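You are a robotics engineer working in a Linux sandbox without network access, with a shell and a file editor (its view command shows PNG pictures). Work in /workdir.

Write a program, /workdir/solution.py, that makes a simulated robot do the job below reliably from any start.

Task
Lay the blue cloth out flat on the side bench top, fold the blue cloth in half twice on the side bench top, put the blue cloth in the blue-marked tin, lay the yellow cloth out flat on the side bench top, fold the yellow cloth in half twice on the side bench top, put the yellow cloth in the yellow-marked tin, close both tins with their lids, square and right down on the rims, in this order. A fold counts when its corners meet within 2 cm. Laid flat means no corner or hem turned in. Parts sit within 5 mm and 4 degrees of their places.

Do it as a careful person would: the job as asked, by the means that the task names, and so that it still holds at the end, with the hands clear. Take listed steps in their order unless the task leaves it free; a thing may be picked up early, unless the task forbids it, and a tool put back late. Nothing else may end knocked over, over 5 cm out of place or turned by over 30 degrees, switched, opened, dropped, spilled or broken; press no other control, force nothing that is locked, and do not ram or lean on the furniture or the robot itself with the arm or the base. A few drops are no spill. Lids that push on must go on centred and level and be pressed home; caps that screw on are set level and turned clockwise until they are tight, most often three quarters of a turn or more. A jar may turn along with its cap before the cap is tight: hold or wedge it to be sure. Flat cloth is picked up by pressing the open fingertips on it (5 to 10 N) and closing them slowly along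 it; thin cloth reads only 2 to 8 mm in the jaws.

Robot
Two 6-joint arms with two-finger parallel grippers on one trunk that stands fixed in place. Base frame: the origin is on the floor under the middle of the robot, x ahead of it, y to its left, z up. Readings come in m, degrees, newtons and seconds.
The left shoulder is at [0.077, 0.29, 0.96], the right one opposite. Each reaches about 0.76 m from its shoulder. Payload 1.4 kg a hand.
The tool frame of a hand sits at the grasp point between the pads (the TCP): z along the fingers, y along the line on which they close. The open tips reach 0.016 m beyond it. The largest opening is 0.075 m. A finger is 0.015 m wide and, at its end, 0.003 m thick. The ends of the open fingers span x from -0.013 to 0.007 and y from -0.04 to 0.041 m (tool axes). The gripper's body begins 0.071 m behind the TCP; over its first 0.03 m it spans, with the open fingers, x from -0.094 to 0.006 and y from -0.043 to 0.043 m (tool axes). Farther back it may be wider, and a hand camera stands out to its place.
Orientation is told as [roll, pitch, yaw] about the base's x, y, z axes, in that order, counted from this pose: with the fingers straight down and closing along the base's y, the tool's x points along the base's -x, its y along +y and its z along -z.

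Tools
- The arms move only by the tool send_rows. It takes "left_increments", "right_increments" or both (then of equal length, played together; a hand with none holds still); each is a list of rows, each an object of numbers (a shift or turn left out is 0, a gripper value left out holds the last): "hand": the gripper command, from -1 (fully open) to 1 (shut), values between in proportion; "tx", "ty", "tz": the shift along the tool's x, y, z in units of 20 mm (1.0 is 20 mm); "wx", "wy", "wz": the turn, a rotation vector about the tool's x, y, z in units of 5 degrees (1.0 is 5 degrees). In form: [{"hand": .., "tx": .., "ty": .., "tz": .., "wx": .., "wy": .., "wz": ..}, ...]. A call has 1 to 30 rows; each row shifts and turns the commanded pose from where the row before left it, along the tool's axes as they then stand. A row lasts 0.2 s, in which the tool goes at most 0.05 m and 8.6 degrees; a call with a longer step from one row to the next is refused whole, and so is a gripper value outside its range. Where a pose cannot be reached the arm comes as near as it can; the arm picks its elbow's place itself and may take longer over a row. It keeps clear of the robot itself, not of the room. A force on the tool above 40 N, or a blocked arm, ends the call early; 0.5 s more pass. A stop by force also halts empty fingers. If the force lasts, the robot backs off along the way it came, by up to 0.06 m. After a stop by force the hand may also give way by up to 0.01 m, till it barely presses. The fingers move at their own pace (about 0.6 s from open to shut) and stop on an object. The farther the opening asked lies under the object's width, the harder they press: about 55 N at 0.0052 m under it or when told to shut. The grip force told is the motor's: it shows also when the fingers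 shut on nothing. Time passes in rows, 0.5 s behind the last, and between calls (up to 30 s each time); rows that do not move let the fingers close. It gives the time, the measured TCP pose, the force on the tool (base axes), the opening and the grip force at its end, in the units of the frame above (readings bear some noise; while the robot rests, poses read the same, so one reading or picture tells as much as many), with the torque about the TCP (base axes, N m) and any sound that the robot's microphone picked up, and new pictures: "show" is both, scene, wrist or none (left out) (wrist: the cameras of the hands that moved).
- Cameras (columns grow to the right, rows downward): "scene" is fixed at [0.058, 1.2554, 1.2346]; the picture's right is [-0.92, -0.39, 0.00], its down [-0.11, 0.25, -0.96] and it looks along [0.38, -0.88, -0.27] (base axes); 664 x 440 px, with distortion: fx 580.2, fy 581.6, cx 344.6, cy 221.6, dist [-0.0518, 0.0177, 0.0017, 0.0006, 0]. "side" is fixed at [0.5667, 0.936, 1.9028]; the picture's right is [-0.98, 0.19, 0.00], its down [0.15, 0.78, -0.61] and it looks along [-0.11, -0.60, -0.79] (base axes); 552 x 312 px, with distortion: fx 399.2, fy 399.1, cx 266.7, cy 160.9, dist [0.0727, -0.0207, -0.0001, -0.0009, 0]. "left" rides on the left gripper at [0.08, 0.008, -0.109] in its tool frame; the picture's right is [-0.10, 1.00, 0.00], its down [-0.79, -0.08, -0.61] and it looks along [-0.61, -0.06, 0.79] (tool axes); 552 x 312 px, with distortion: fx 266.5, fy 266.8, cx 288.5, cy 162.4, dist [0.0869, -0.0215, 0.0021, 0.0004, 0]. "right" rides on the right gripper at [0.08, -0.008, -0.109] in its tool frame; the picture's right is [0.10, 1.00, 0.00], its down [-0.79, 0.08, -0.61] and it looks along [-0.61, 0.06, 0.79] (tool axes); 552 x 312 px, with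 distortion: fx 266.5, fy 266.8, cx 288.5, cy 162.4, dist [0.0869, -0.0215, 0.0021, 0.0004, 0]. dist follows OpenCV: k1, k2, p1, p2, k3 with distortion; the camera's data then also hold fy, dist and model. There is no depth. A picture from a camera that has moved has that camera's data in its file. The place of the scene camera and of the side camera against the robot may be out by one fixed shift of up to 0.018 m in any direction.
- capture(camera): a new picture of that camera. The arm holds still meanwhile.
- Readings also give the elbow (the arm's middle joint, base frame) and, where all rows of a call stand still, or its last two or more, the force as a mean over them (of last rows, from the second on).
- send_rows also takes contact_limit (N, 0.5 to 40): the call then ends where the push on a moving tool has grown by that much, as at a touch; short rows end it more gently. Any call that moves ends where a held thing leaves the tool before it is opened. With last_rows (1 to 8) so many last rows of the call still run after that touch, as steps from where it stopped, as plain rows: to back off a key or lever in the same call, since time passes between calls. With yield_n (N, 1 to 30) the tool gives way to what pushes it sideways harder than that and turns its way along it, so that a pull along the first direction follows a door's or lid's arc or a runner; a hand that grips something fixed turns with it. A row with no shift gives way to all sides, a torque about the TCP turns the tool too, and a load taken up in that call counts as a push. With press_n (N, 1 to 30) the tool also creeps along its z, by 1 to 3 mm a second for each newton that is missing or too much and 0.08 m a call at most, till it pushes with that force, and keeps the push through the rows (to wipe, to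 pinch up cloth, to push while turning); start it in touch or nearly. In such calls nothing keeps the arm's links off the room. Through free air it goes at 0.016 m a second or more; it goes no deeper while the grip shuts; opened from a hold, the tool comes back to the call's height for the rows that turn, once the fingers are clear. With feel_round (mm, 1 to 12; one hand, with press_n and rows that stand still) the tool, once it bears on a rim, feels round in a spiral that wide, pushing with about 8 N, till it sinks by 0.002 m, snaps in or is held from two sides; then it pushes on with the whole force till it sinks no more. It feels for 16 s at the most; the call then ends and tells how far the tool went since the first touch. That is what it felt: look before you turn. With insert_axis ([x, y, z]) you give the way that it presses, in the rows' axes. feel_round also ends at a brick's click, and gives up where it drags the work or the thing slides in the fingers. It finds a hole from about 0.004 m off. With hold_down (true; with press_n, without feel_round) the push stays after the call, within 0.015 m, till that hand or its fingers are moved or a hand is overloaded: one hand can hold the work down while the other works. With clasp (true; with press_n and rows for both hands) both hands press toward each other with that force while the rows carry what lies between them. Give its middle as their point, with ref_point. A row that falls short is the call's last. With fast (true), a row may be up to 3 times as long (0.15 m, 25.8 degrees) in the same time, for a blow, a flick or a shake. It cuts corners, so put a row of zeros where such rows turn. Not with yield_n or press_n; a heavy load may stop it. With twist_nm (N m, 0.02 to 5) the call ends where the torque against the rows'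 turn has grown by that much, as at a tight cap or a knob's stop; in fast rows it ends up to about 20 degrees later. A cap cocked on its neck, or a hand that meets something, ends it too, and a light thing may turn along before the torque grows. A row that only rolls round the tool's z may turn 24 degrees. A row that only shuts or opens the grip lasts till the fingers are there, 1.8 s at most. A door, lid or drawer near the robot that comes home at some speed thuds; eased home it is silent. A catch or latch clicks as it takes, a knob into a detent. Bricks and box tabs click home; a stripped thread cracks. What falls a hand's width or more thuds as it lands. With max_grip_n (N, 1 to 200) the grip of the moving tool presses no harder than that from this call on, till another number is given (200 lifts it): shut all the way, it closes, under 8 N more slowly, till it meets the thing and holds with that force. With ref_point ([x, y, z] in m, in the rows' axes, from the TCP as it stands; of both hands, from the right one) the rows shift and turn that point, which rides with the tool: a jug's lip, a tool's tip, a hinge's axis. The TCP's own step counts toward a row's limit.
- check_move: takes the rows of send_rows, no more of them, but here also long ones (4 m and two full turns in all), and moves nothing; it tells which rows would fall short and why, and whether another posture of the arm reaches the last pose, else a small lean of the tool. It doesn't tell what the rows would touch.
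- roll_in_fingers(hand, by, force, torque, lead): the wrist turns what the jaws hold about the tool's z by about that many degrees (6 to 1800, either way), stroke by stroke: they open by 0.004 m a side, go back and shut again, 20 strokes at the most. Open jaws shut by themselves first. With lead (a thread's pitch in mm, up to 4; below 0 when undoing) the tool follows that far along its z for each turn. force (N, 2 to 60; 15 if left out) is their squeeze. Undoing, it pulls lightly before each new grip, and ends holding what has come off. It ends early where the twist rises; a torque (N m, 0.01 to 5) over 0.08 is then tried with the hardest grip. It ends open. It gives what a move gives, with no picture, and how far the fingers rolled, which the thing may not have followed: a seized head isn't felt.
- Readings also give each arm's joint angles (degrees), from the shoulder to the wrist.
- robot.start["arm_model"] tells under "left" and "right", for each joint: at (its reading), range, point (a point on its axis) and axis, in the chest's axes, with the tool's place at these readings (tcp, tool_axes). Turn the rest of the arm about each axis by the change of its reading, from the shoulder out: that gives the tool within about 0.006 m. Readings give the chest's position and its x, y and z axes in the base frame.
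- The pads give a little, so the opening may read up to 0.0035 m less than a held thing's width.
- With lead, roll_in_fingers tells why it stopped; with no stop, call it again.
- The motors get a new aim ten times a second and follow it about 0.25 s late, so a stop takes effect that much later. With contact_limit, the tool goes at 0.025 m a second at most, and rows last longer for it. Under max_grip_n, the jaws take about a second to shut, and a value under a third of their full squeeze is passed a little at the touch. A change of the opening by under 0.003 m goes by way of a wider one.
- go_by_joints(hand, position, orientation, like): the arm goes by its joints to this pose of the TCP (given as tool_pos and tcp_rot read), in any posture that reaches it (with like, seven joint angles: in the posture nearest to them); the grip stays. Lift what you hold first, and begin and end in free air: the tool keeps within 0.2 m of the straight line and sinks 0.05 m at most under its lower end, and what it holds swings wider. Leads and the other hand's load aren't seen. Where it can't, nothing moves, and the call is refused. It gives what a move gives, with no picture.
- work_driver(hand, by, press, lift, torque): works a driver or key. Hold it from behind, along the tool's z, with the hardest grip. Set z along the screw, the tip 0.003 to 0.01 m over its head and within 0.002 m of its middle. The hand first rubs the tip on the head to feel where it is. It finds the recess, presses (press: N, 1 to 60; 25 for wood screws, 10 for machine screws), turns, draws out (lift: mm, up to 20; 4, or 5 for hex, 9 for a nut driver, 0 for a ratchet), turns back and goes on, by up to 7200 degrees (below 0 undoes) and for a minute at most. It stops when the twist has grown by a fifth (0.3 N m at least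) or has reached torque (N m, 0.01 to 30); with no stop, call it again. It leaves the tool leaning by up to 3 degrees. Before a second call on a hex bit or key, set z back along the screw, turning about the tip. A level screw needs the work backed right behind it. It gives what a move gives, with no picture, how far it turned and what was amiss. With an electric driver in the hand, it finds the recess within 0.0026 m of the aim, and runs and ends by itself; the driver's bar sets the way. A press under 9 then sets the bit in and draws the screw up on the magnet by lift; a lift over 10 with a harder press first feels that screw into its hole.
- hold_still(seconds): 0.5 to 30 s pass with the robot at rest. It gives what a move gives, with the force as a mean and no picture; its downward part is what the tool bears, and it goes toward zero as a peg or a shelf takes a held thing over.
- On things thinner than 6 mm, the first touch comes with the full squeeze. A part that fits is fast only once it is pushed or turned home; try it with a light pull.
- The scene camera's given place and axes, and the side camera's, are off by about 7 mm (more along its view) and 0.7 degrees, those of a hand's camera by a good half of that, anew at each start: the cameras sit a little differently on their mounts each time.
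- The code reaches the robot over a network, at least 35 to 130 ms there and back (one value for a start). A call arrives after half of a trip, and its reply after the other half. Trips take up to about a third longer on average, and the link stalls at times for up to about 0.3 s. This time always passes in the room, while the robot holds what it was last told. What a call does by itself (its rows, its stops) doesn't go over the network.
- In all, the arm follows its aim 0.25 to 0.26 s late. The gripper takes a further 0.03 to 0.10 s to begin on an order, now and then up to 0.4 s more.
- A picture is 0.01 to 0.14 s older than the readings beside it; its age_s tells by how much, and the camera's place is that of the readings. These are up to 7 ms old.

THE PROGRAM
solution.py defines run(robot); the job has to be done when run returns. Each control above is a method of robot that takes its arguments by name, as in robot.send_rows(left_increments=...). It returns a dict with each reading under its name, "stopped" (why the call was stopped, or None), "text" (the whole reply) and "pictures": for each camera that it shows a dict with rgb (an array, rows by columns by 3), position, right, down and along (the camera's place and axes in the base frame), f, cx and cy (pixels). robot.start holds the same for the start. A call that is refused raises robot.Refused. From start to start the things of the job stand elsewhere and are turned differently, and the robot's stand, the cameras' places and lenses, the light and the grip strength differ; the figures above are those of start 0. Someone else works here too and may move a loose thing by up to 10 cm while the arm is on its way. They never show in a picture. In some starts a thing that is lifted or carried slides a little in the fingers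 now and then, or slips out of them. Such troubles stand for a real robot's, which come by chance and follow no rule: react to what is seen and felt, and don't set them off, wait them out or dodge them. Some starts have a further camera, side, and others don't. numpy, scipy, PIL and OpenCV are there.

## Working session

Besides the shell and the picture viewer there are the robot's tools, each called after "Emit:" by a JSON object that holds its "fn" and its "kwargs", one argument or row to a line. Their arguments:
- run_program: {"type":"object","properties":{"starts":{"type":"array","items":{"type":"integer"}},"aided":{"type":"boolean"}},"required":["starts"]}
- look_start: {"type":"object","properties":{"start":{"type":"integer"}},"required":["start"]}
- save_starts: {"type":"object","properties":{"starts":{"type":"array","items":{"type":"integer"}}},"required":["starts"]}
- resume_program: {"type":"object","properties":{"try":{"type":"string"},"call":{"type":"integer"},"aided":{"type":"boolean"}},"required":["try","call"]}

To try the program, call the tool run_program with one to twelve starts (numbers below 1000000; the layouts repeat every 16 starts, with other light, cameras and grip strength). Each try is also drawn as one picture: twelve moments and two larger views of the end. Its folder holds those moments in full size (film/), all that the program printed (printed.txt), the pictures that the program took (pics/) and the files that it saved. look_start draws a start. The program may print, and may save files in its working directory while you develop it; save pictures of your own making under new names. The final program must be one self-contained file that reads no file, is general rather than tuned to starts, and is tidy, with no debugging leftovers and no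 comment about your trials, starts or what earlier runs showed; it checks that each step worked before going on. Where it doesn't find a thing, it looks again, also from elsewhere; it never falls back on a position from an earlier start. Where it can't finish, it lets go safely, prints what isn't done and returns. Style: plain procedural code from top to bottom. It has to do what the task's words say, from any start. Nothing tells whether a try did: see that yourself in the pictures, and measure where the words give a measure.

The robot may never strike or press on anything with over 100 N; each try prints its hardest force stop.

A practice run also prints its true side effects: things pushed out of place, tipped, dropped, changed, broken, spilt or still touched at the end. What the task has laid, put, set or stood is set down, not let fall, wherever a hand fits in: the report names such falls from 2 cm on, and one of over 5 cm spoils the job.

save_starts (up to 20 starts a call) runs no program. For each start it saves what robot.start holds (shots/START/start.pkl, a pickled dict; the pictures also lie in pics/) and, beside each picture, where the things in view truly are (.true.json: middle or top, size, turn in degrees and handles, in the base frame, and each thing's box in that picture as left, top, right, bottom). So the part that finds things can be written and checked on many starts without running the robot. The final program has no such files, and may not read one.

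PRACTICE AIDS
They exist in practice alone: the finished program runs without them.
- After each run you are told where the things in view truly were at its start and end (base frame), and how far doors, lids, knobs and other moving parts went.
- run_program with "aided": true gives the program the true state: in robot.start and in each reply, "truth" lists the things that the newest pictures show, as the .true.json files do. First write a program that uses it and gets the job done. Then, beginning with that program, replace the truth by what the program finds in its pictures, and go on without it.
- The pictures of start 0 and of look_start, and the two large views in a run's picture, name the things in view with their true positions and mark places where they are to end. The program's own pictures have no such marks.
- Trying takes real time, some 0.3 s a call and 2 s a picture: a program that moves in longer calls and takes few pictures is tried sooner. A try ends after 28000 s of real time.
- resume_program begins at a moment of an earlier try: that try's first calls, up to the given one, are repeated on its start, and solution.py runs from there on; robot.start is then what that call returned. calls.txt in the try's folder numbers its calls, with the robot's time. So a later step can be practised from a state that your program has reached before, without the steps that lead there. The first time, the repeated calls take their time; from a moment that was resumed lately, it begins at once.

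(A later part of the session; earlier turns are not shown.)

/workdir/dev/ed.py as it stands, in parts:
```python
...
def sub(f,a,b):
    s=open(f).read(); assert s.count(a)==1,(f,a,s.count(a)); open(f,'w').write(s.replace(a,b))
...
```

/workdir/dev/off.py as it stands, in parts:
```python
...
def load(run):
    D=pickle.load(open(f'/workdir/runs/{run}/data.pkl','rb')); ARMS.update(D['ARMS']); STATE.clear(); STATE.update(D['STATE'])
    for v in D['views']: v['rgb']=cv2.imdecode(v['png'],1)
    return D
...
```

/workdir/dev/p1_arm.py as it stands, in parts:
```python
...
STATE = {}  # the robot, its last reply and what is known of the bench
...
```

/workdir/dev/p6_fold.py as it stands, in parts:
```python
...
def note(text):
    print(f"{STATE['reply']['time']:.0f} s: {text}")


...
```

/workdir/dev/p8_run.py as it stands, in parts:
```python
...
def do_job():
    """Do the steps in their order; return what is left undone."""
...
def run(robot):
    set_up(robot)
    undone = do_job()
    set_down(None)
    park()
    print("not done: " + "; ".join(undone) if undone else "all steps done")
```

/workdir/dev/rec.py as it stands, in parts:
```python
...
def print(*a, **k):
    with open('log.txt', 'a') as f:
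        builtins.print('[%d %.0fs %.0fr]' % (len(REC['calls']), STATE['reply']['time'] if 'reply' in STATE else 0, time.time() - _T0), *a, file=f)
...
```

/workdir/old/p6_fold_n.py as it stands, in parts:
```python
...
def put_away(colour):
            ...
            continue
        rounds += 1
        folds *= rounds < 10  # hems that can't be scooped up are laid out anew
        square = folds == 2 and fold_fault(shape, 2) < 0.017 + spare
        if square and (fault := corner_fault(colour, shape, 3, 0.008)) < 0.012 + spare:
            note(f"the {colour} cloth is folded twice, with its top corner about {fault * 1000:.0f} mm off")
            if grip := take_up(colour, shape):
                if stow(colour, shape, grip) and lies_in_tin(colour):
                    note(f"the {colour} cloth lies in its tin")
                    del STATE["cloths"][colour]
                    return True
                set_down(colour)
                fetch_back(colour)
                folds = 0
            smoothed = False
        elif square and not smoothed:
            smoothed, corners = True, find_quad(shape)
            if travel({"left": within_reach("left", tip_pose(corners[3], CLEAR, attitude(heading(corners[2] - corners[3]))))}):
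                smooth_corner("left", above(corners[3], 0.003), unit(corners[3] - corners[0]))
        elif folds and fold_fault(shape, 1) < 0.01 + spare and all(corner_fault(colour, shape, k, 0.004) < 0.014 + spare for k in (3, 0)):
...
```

View /workdir/runs/091_start110/film.png

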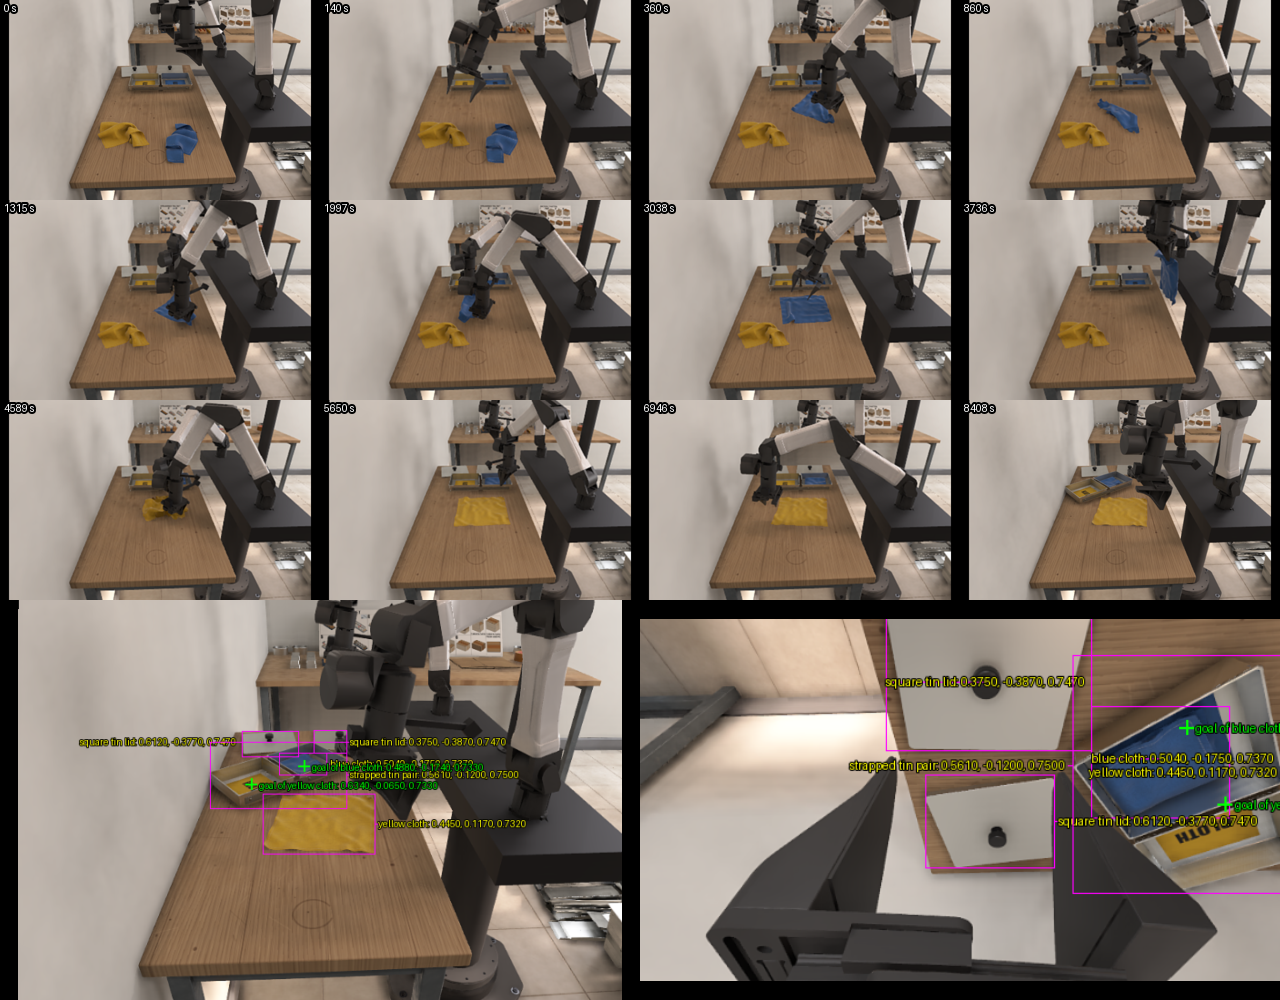

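```bash
cd /workdir; sed -n 1612,1626p solution.py; echo ...; sed -n 1835,1900p solution.py; echo ...; sed -n 2085,2148p solution.py; for s in 100 101 102 103 104 105 106 107 108 109 110 111; do echo "$s: $(tail -1 runs/091_start$s/printed.txt) | $(tail -1 runs/091_start$s/calls.txt | cut -c1-80)"; done
```

```text
    respread(colour, shape, edges)
    return False


# ---------------------------------------------------------------- folding

PATIENCE = 11000  # real seconds after which it gives up on the cloths


def time_left():
    return PATIENCE - (time.time() - STATE["began"])


def note(text):
    print(f"{STATE['reply']['time']:.0f} s: {text}")
...


def put_away(colour):
    """Lay the cloth flat, fold it twice and put it in its tin; a fold that has gone wrong is opened again.

    Each round looks at the cloth and does what it needs next. The checks grow milder as the time runs out.
    """
    folds, rounds, smoothed = 0, 0, False
    STATE.update(tried=[], area=0, stalls=0, stretches=0, combings=0, deeper=0)
    while time_left() > 0:
        set_down(colour)
        park(["right"])
        shape, spare = survey_cloth(colour), np.interp(time_left() - PATIENCE / 4 * (colour == "blue"), (0, 800, 1800), (0.06, 0.012, 0))
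        if shape is None:
            park(["left"])
            if not fetch_back(colour):
                return False
            folds = 0
            continue
        rounds += 1
        folds *= rounds < 10  # hems that can't be scooped up are laid out anew
        square = folds == 2 and fold_fault(shape, 2) < 0.017 + spare
        if square and (fault := corner_fault(colour, shape, 3, 0.008)) < 0.012 + spare:
            note(f"the {colour} cloth is folded twice, with its top corner about {fault * 1000:.0f} mm off")
            if grip := take_up(colour, shape):
                if stow(colour, shape, grip) and lies_in_tin(colour):
                    note(f"the {colour} cloth lies in its tin" + (", but time ran short and its folds may be off" if spare else ""))
                    del STATE["cloths"][colour]
                    return True
                set_down(colour)
                fetch_back(colour)
                folds = 0
            smoothed = False
        elif square and not smoothed:
            smoothed, corners = True, find_quad(shape)
            if travel({"left": within_reach("left", tip_pose(corners[3], CLEAR, attitude(heading(corners[2] - corners[3]))))}):
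                smooth_corner("left", above(corners[3], 0.003), unit(corners[3] - corners[0]), (0.034, 0.016))
        elif folds and fold_fault(shape, 1) < 0.01 + spare and all(corner_fault(colour, shape, k, 0.004) < 0.014 + spare for k in (3, 0)):
            note(f"the {colour} cloth is folded once")
            second_fold(colour, shape)
            folds, smoothed = 2, False
        elif flatten(colour, shape, 0.007 + spare):
            note(f"the {colour} cloth lies flat")
            first_fold(colour, shape)
            folds, rounds = 1, 0
        else:
            folds = 0
    return False


# ---------------------------------------------------------------- seeing tins and lids

LID, LID_TOP, SKIRT = 0.177, 0.01, 0.008
KNOB = 0.026  # height of the knob's head over the lid's lower edge
RIM, TIN_PITCH = 0.17, 0.182


def edge_map(views, points):
    """How much paler each point is than its surroundings, as a mean over the views."""
    total, count = 0, 0
    for view in views:
        clear = shrunk(sample(view, ~grown(ARMS[view["hand"]]["fingers"], 7), points) > 0.99, 3).astype(np.float32)
        pale = sample(view, np.log(view["rgb"][..., 2] + 10.0), points) * clear
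        total += np.clip(pale - cv2.GaussianBlur(pale, (0, 0), 4) / (cv2.GaussianBlur(clear, (0, 0), 4) + 1e-3), -0.25, 0.25) * clear
        count += clear
    return total / np.maximum(count, 1)
...


def press_lid_home(colour):
    """Press on the lid's four corners and then on the bench beside it; tell whether the corners are level and right down."""
    tin, top = STATE["tins"][colour], TIN_HEIGHT - SKIRT + LID_TOP
    spots = [tin + 0.088 * toward(tins_yaw() + angle * DEG) for angle in (-135, -45, 45, 135)]
    farthest = max(spots, key=lambda spot: distance(spot, ARMS["right"]["base"]))
    rotation = within_reach("right", tip_pose(farthest, top, attitude(heading(tin - ARMS["right"]["base"][:2]))))[1]
    heights = [feel_height(spot, top, rotation) for spot in spots]
    beside = tin + 0.15 * toward(tins_yaw() + np.pi / 2)
    move({"right": within_reach("right", tip_pose(beside, top + 0.022, rotation))}, stride=0.025)
    bench = feel_height(beside, 0, rotation)
    note(f"the {colour}-marked tin's lid feels {(np.mean(heights) - bench) * 1000:.1f} mm high and {np.ptp(heights) * 1000:.1f} mm off level")
    return np.ptp(heights) < 0.0037 and abs(np.mean(heights) - np.clip(bench, 0, 0.006)) < 0.0058


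def close_tin(colour):
    """Put the tin's lid on; a lid that doesn't come to sit right is laid on the bench and taken up anew."""
    for _ in range(16):
        lid = time_left() > -0.08 * PATIENCE and locate_tins() and seek_lid(colour)
        if not lid:
            return False
        spot, yaw, base = lid
        spare = np.mean(list(STATE["tins"].values()), axis=0) + [-0.06, 0.21]
        to_bench = [(above(spare, up), np.eye(3)) for up in (TIN_HEIGHT + 0.035, 0.03, 0.015, 0)]
        route = to_bench if base else lid_route(colour)
        grip = take_lid(spot, yaw, base, route)
        put = grip is not None and put_lid(grip, route)
        if grip is not None and not put and holds_knob():
            rise(["right"], TIN_HEIGHT + 0.035 + KNOB)
            route, put = to_bench, put_lid(grip, to_bench)
        STATE["lids"][colour] = measured("right")[0][:2]
        if ARMS["right"]["gap"] == 0:
            leave_lid()
        if put and route is not to_bench and press_lid_home(colour):
            STATE["closed"].append(colour)
            return True
    return False


# ---------------------------------------------------------------- the job

def do_job():
    """Do the steps in their order; return what is left undone."""
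    if not calibrate():
        return ["anything: the tins and the bench top weren't recognised"]
    find_bench(STATE["survey"])
    park(["right"])
    for colour in COLOURS:
        for _ in range(3):
            if colour not in STATE["cloths"]:
                search_bench()
        if not (colour in STATE["cloths"] and put_away(colour)):
            return [f"folding and putting away the {each} cloth" for each in COLOURS[COLOURS.index(colour):]] + ["closing the tins"]
    park(["left"])
    return [f"closing the {colour}-marked tin" for colour in COLOURS[::-1] if not close_tin(colour)]


def run(robot):
    set_up(robot)
    undone = do_job()
    set_down(None)
    park()
    print("not done: " + "; ".join(undone) if undone else "all steps done")
100: all steps done | 986 1927.8 s send_rows
101: all steps done | 4297 8406.2 s send_rows
102: all steps done | 1110 2252.6 s send_rows
103: all steps done | 4554 9108.0 s send_rows
104: all steps done | 3899 7891.7 s send_rows
105: all steps done | 3374 6560.1 s send_rows
106: all steps done | 2580 5071.1 s send_rows
107: all steps done | 859 1697.2 s send_rows
108: all steps done | 1623 3227.5 s send_rows
109: all steps done | 1403 2797.8 s send_rows
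110: not done: folding and putting away the yellow cloth; closing the tins | 4194 8407.7 s send_rows
111: all steps done | 788 1545.0 s send_rows
```

```bash
cd /workdir/runs/091_start110; ls pics | wc -l; ls pics | grep -v json | sed 's/^[0-9]*_//' | sort | uniq -c; ls pics | grep -v json | sort -n | tail -30; ls film; head -5 calls.txt; awk '$2>6940' calls.txt | awk '{print $4}' | sort | uniq -c
```

```text
1336
    585 left.png
     81 right.png
      1 scene.png
      1 side.png
4042_left.png
4079_left.png
4081_left.png
4083_left.png
4085_left.png
4087_left.png
4092_right.png
4102_left.png
4120_left.png
4122_left.png
4124_left.png
4126_left.png
4128_left.png
4131_right.png
4141_left.png
4160_left.png
4162_left.png
4164_left.png
4166_left.png
4168_left.png
4202_left.png
4204_left.png
4206_left.png
4208_left.png
4210_left.png
4247_left.png
4249_left.png
4251_left.png
4253_left.png
4255_left.png
00_0s.png
01_140s.png
02_360s.png
03_860s.png
04_1315s.png
05_1997s.png
06_3038s.png
07_3736s.png
08_4589s.png
09_5650s.png
10_6946s.png
11_8408s.png
1 2.2 s send_rows
2 2.3 s capture
3 2.4 s capture
4 4.8 s send_rows
5 4.9 s capture
     99 capture
     11 go_by_joints
    593 send_rows
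```

```bash
cd /workdir/runs/091_start110; python3 - <<'E'
import glob,cv2,numpy as np,os
fs=sorted(glob.glob('pics/*_right.png'),key=lambda f:int(os.path.basename(f).split('_')[0]))
fs=[f for f in fs if int(os.path.basename(f).split('_')[0])>3500][-20:]
ims=[]
for f in fs:
    im=cv2.resize(cv2.imread(f),(368,208)); cv2.putText(im,os.path.basename(f)[:-4],(4,16),0,0.55,(0,0,255),2); ims.append(im)
while len(ims)%4: ims.append(np.zeros_like(ims[0]))
cv2.imwrite('/workdir/view/s110_right.png',np.vstack([np.hstack(ims[i:i+4]) for i in range(0,len(ims),4)]))
fs=sorted(glob.glob('pics/*_left.png'),key=lambda f:int(os.path.basename(f).split('_')[0]))
fs=[f for f in fs if int(os.path.basename(f).split('_')[0])>3540]
print(len(fs))
ims=[]
for f in fs:
    im=cv2.resize(cv2.imread(f),(200,113)); cv2.putText(im,os.path.basename(f)[:4],(2,12),0,0.45,(0,0,255),1); ims.append(im)
while len(ims)%8: ims.append(np.zeros_like(ims[0]))
cv2.imwrite('/workdir/view/s110_left.png',np.vstack([np.hstack(ims[i:i+8]) for i in range(0,len(ims),8)]))
E
```

```text
96
```

View /workdir/view/s110_left.png

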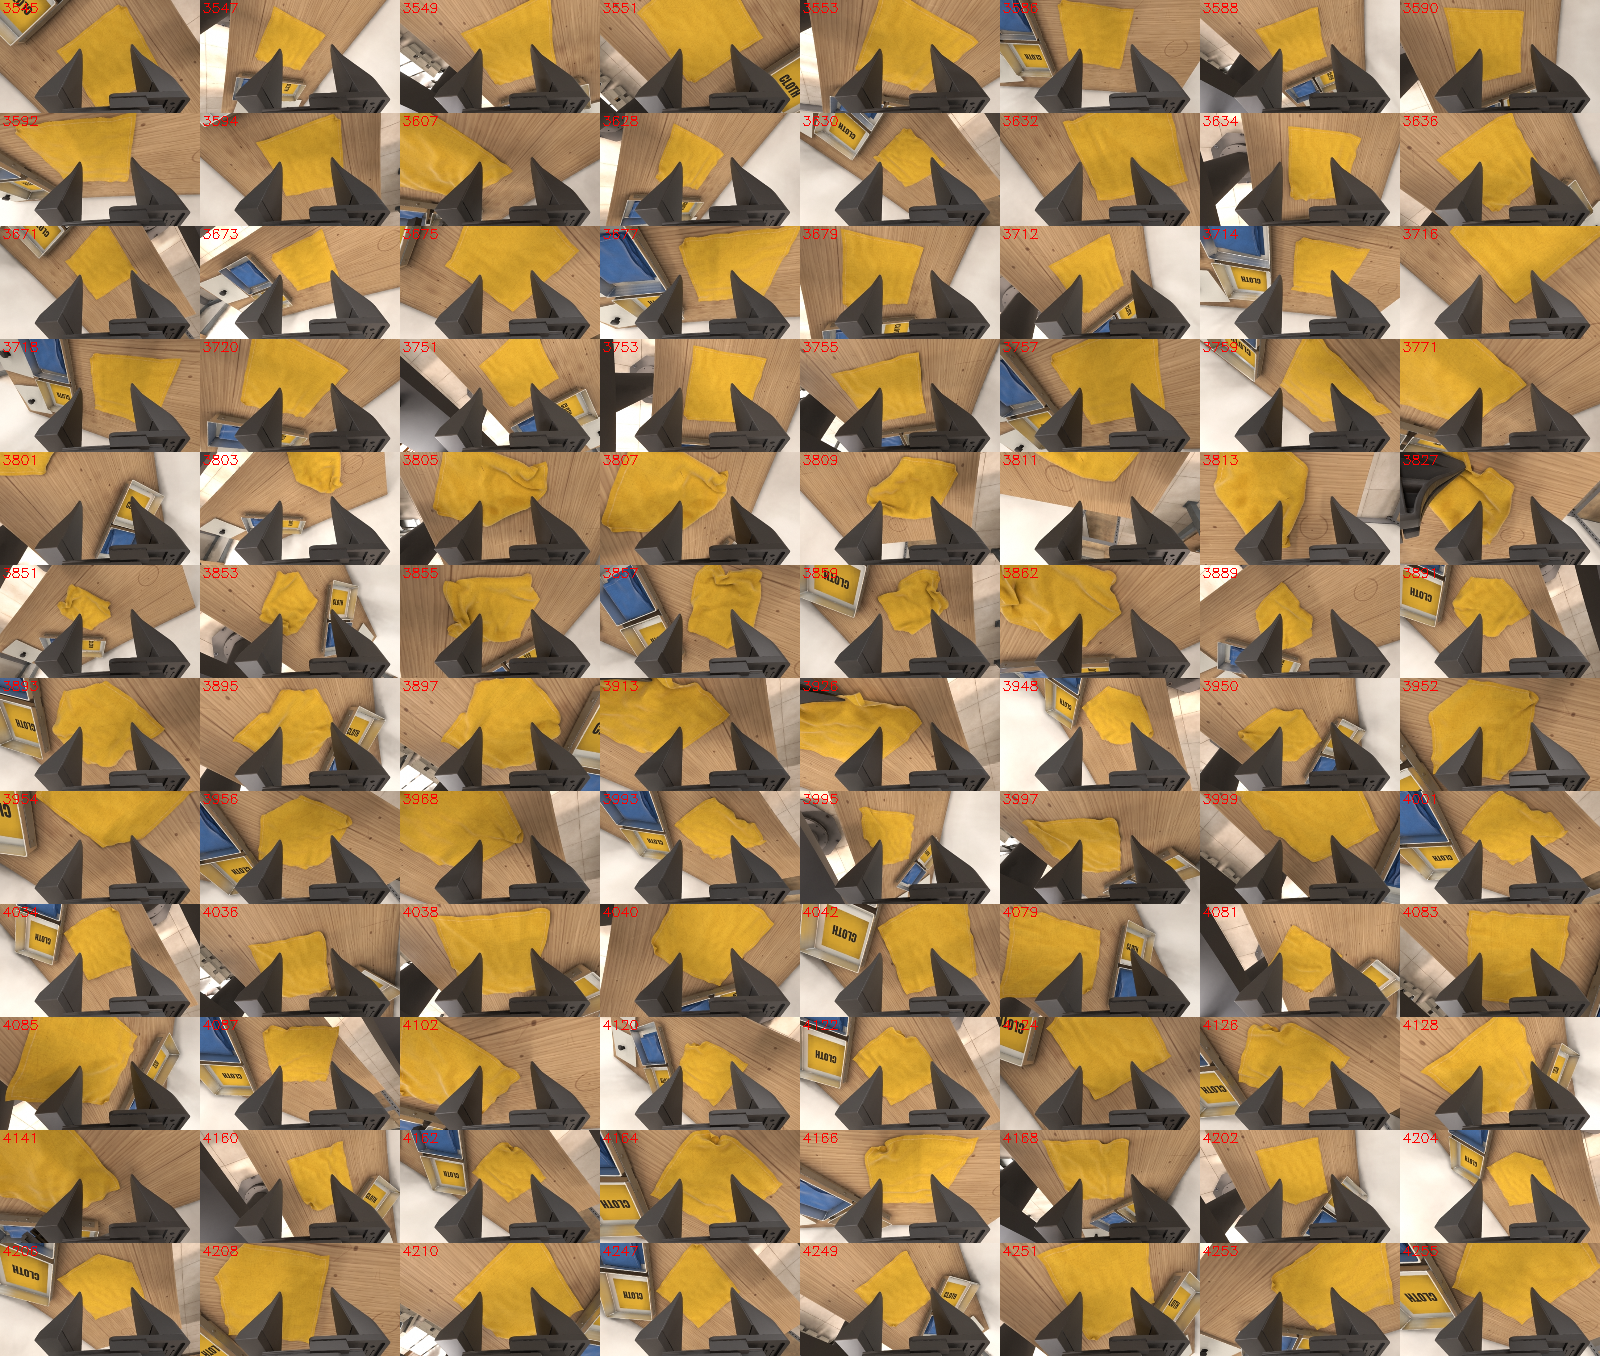

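View /workdir/view/s110_right.png

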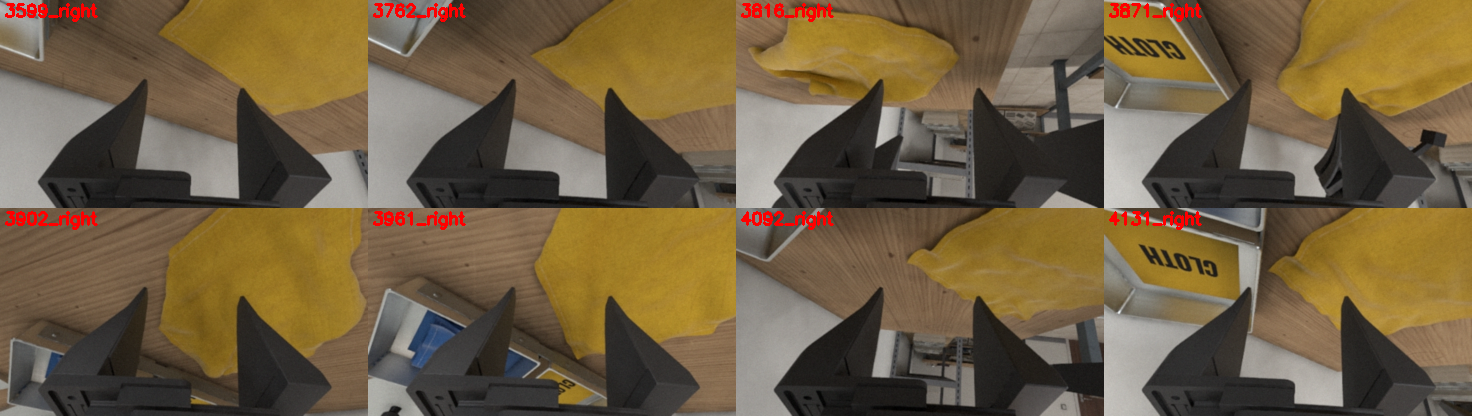

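```bash
cd /workdir/runs/091_start110; python3 - <<'E'
import json,glob,os
for n in ('3759_left','3762_right','3771_left','3801_left','3803_left'):
    d=json.load(open(f'pics/{n}.json')); print(n,{k:d[k] for k in d if k in('position','along','time','age_s')})
L=[l.split() for l in open('calls.txt')]
caps=[l for l in L if l[3]=='capture']
fs=sorted([f for f in glob.glob('pics/*.png')],key=lambda f:int(os.path.basename(f).split('_')[0]))[4:]
print(len(caps),len(fs))
m={os.path.basename(f):c for f,c in zip(fs,caps)}
a,b=int(m['3759_left.png'][0]),int(m['3801_left.png'][0])
for p,l in zip(L[a-2:b],L[a-1:b+1]): print(' '.join(l), round(float(l[1])-float(p[1]),1))
import cv2,numpy as np
ims=[cv2.imread(f'pics/{n}.png') for n in ('3751_left','3762_right','3771_left','3801_left','3803_left','3853_left')]
cv2.imwrite('/workdir/view/s110_when.png',np.vstack([np.hstack(ims[:3]),np.hstack(ims[3:])]))
E
```

```text
3759_left {'position': [0.2144, 0.0141, 0.9173], 'along': [0.8676, 0.185, -0.4616], 'age_s': 0.016}
3762_right {'position': [0.4302, -0.085, 0.864], 'along': [0.6415, 0.6963, -0.3219], 'age_s': 0.046}
3771_left {'position': [0.4459, 0.2836, 0.9036], 'along': [0.523, -0.4857, -0.7005], 'age_s': 0.027}
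3801_left {'position': [0.4325, 0.1746, 1.0646], 'along': [0.2035, -0.4733, -0.8571], 'age_s': 0.025}
3803_left {'position': [0.195, 0.3458, 1.1036], 'along': [0.6934, -0.3909, -0.6053], 'age_s': 0.039}
664 664
3669 7300.7 s capture 0.1
3670 7306.4 s send_rows 5.7
3671 7307.6 s send_rows 1.2
3672 7307.7 s capture 0.1
3673 7309.7 s send_rows 2.0
3674 7310.9 s send_rows 1.2
3675 7312.2 s send_rows 1.3
3676 7313.4 s send_rows 1.2
3677 7316.2 s send_rows 2.8
3678 7319.4 s send_rows 3.2
3679 7320.8 s send_rows 1.4
3680 7320.9 s capture 0.1
3681 7322.9 s send_rows 2.0
3682 7324.2 s send_rows 1.3
3683 7328.2 s send_rows 4.0
3684 7334.1 s send_rows 5.9
3685 7336.1 s send_rows 2.0
3686 7339.2 s send_rows 3.1
3687 7341.2 s send_rows 2.0
3688 7346.1 s send_rows 4.9
3689 7347.6 s send_rows 1.5
3690 7349.0 s send_rows 1.4
3691 7350.4 s send_rows 1.4
3692 7351.8 s send_rows 1.4
3693 7353.6 s send_rows 1.8
3694 7355.5 s send_rows 1.9
3695 7357.3 s send_rows 1.8
3696 7359.1 s send_rows 1.8
3697 7360.9 s send_rows 1.8
3698 7362.8 s send_rows 1.9
3699 7367.4 s send_rows 4.6
3700 7369.5 s send_rows 2.1
3701 7372.7 s send_rows 3.2
3702 7375.8 s send_rows 3.1
3703 7377.4 s send_rows 1.6
3704 7378.2 s send_rows 0.8
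3705 7379.0 s go_by_joints 0.8
3706 7382.2 s send_rows 3.2
3707 7383.2 s send_rows 1.0
3708 7384.0 s go_by_joints 0.8
3709 7387.2 s send_rows 3.2
3710 7387.3 s capture 0.1
3711 7390.9 s send_rows 3.6
```

View /workdir/view/s110_when.png

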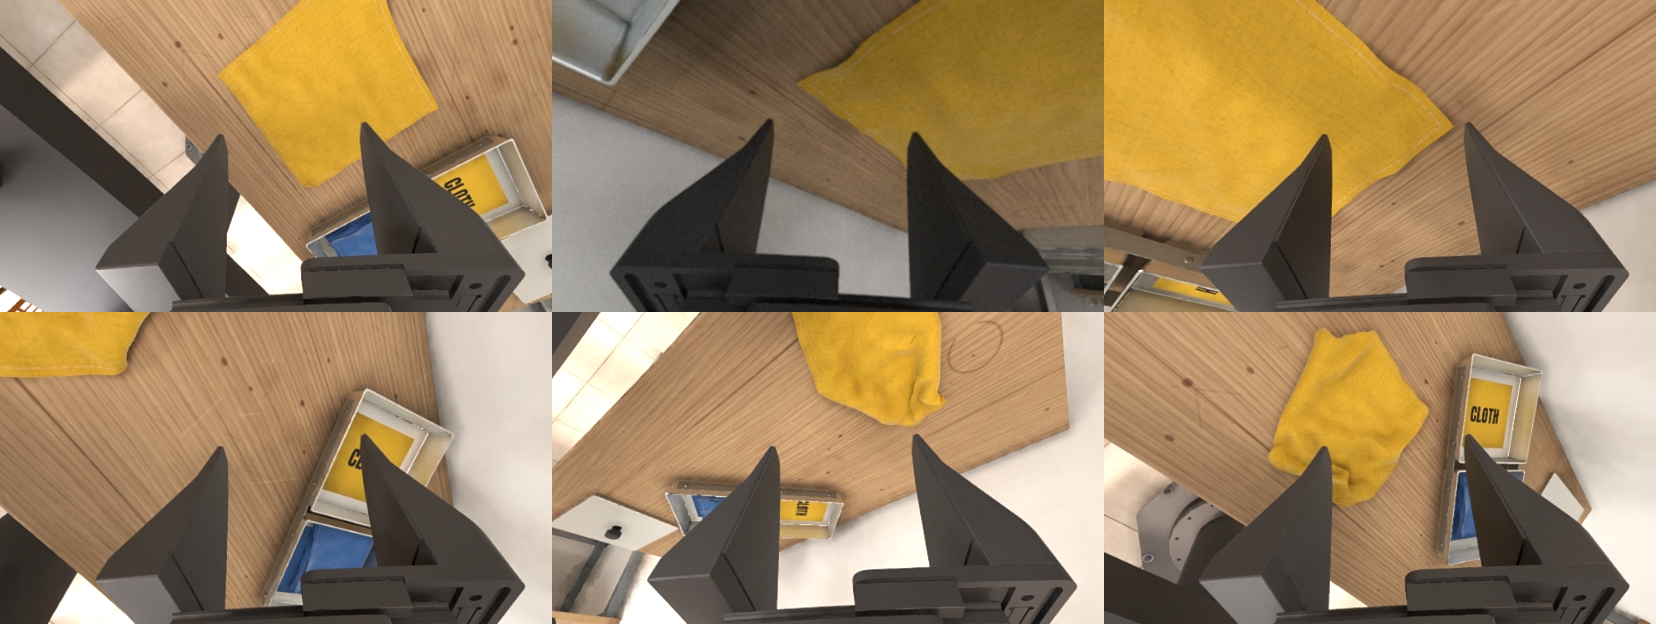

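```bash
cd /workdir/dev; grep -n '"closed"\|closed=' *.py | grep -v "^test\|^t_" | head; grep -ln "def do_job" *.py; grep -ln "def put_away" *.py; cat ed.py; sed -n 1,40p build.py
```

```text
lib.py:114:                 tins={}, lids={}, closed=[], cloths={}, began=time.time(), chance=np.random.default_rng(0))
lib.py:2016:        lids = [lid for lid in find_lids(views[-6:]) if all(distance(lid[0], STATE["tins"][other]) > 0.04 for other in STATE["closed"])
lib.py:2163:            STATE["closed"].append(colour)
p1_arm.py:114:                 tins={}, lids={}, closed=[], cloths={}, began=time.time(), chance=np.random.default_rng(0))
p7_lids.py:95:        lids = [lid for lid in find_lids(views[-6:]) if all(distance(lid[0], STATE["tins"][other]) > 0.04 for other in STATE["closed"])
p7_lids.py:242:            STATE["closed"].append(colour)
lib.py
p8_run.py
lib.py
p6_fold.py
import re
def sub(f,a,b):
    s=open(f).read(); assert s.count(a)==1,(f,a,s.count(a)); open(f,'w').write(s.replace(a,b))
def fn(f,name,new):
    s=open(f).read(); m=re.search(r'^def %s\(.*?(?=^\S|\Z)'%name,s,re.S|re.M); assert m,name
    open(f,'w').write((s[:m.start()]+(new.strip('\n')+'\n\n\n' if new else '')+s[m.end():]).rstrip('\n')+'\n')
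import sys,glob
src=''.join(open(f).read() for f in sorted(glob.glob('/workdir/dev/p[0-9]_*.py')))
open('/workdir/dev/lib.py','w').write(src)
if len(sys.argv)>1 and sys.argv[1]=='lib': sys.exit()
if len(sys.argv)>1:
    src+=open('/workdir/dev/rec.py').read()+open(f'/workdir/dev/{sys.argv[1]}.py').read()+'''
_run = run
def run(robot):
    try: _run(Rec(robot))
    except Exception: print(traceback.format_exc()); builtins.print('CRASH', traceback.format_exc()[-300:])
    finally: dump()
'''
if len(sys.argv)==1: src='\n'.join(l for l in src.split('\n') if not l.endswith('#DEV'))
open('/workdir/solution.py','w').write(src.rstrip()+'\n'); compile(src,'s','exec')
```

```bash
cd /workdir/dev; python3 - <<'E'
from ed import *
sub('p6_fold.py','PATIENCE = 11000','PATIENCE = 24000')
sub('p1_arm.py','closed=[], cloths={},','closed=[], doubts=[], cloths={},')
sub('p6_fold.py','''                    note(f"the {colour} cloth lies in its tin" + (", but time ran short and its folds may be off" if spare else ""))
''','''                    note(f"the {colour} cloth lies in its tin")
                    if spare:
                        STATE["doubts"].append(f"making sure that the {colour} cloth lay flat and its corners meet, as time ran short")
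''')
sub('p8_run.py','    undone = do_job()\n','    undone = do_job() + STATE["doubts"]\n')
E
python3 build.py; cd /workdir; diff old/final_091.py solution.py; python3 - <<'E'
import pickle,glob,importlib,time,numpy as np
import solution as S
class R:
    class Refused(Exception): pass
    start=pickle.load(open(sorted(glob.glob('shots/*/start.pkl'))[0],'rb'))
def trial(elapsed):
    importlib.reload(S)
    def cal():
        S.STATE.update(survey=[],began=time.time()-elapsed); S.STATE['cloths'].update(blue=1,yellow=1); return True
    S.calibrate=cal
    for n in 'find_bench park set_down first_fold second_fold search_bench'.split(): setattr(S,n,lambda *a,**k:None)
    for n in 'survey_cloth flatten take_up stow lies_in_tin close_tin'.split(): setattr(S,n,lambda *a,**k:True)
    for n in 'fold_fault corner_fault'.split(): setattr(S,n,lambda *a,**k:0.005)
    print('-- elapsed',elapsed); S.run(R())
for e in (0,23000,25000): trial(e)
E
grep -n "open(\|pickle\|truth\|#DEV\|imwrite" solution.py; wc -l solution.py; rm -rf __pycache__
```

```text
114c114
<                  tins={}, lids={}, closed=[], cloths={}, began=time.time(), chance=np.random.default_rng(0))
---
>                  tins={}, lids={}, closed=[], doubts=[], cloths={}, began=time.time(), chance=np.random.default_rng(0))
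1618c1618
< PATIENCE = 11000  # real seconds after which it gives up on the cloths
---
> PATIENCE = 24000  # real seconds after which it gives up on the cloths
1861c1861,1863
<                     note(f"the {colour} cloth lies in its tin" + (", but time ran short and its folds may be off" if spare else ""))
---
>                     note(f"the {colour} cloth lies in its tin")
>                     if spare:
>                         STATE["doubts"].append(f"making sure that the {colour} cloth lay flat and its corners meet, as time ran short")
2145c2147
<     undone = do_job()
---
>     undone = do_job() + STATE["doubts"]
-- elapsed 0
0 s: the blue cloth lies flat
0 s: the blue cloth is folded once
0 s: the blue cloth is folded twice, with its top corner about 5 mm off
0 s: the blue cloth lies in its tin
0 s: the yellow cloth lies flat
0 s: the yellow cloth is folded once
0 s: the yellow cloth is folded twice, with its top corner about 5 mm off
0 s: the yellow cloth lies in its tin
all steps done
-- elapsed 23000
0 s: the blue cloth lies flat
0 s: the blue cloth is folded once
0 s: the blue cloth is folded twice, with its top corner about 5 mm off
0 s: the blue cloth lies in its tin
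0 s: the yellow cloth lies flat
0 s: the yellow cloth is folded once
0 s: the yellow cloth is folded twice, with its top corner about 5 mm off
0 s: the yellow cloth lies in its tin
not done: making sure that the blue cloth lay flat and its corners meet, as time ran short; making sure that the yellow cloth lay flat and its corners meet, as time ran short
-- elapsed 25000
not done: folding and putting away the blue cloth; folding and putting away the yellow cloth; closing the tins
2150 solution.py
```

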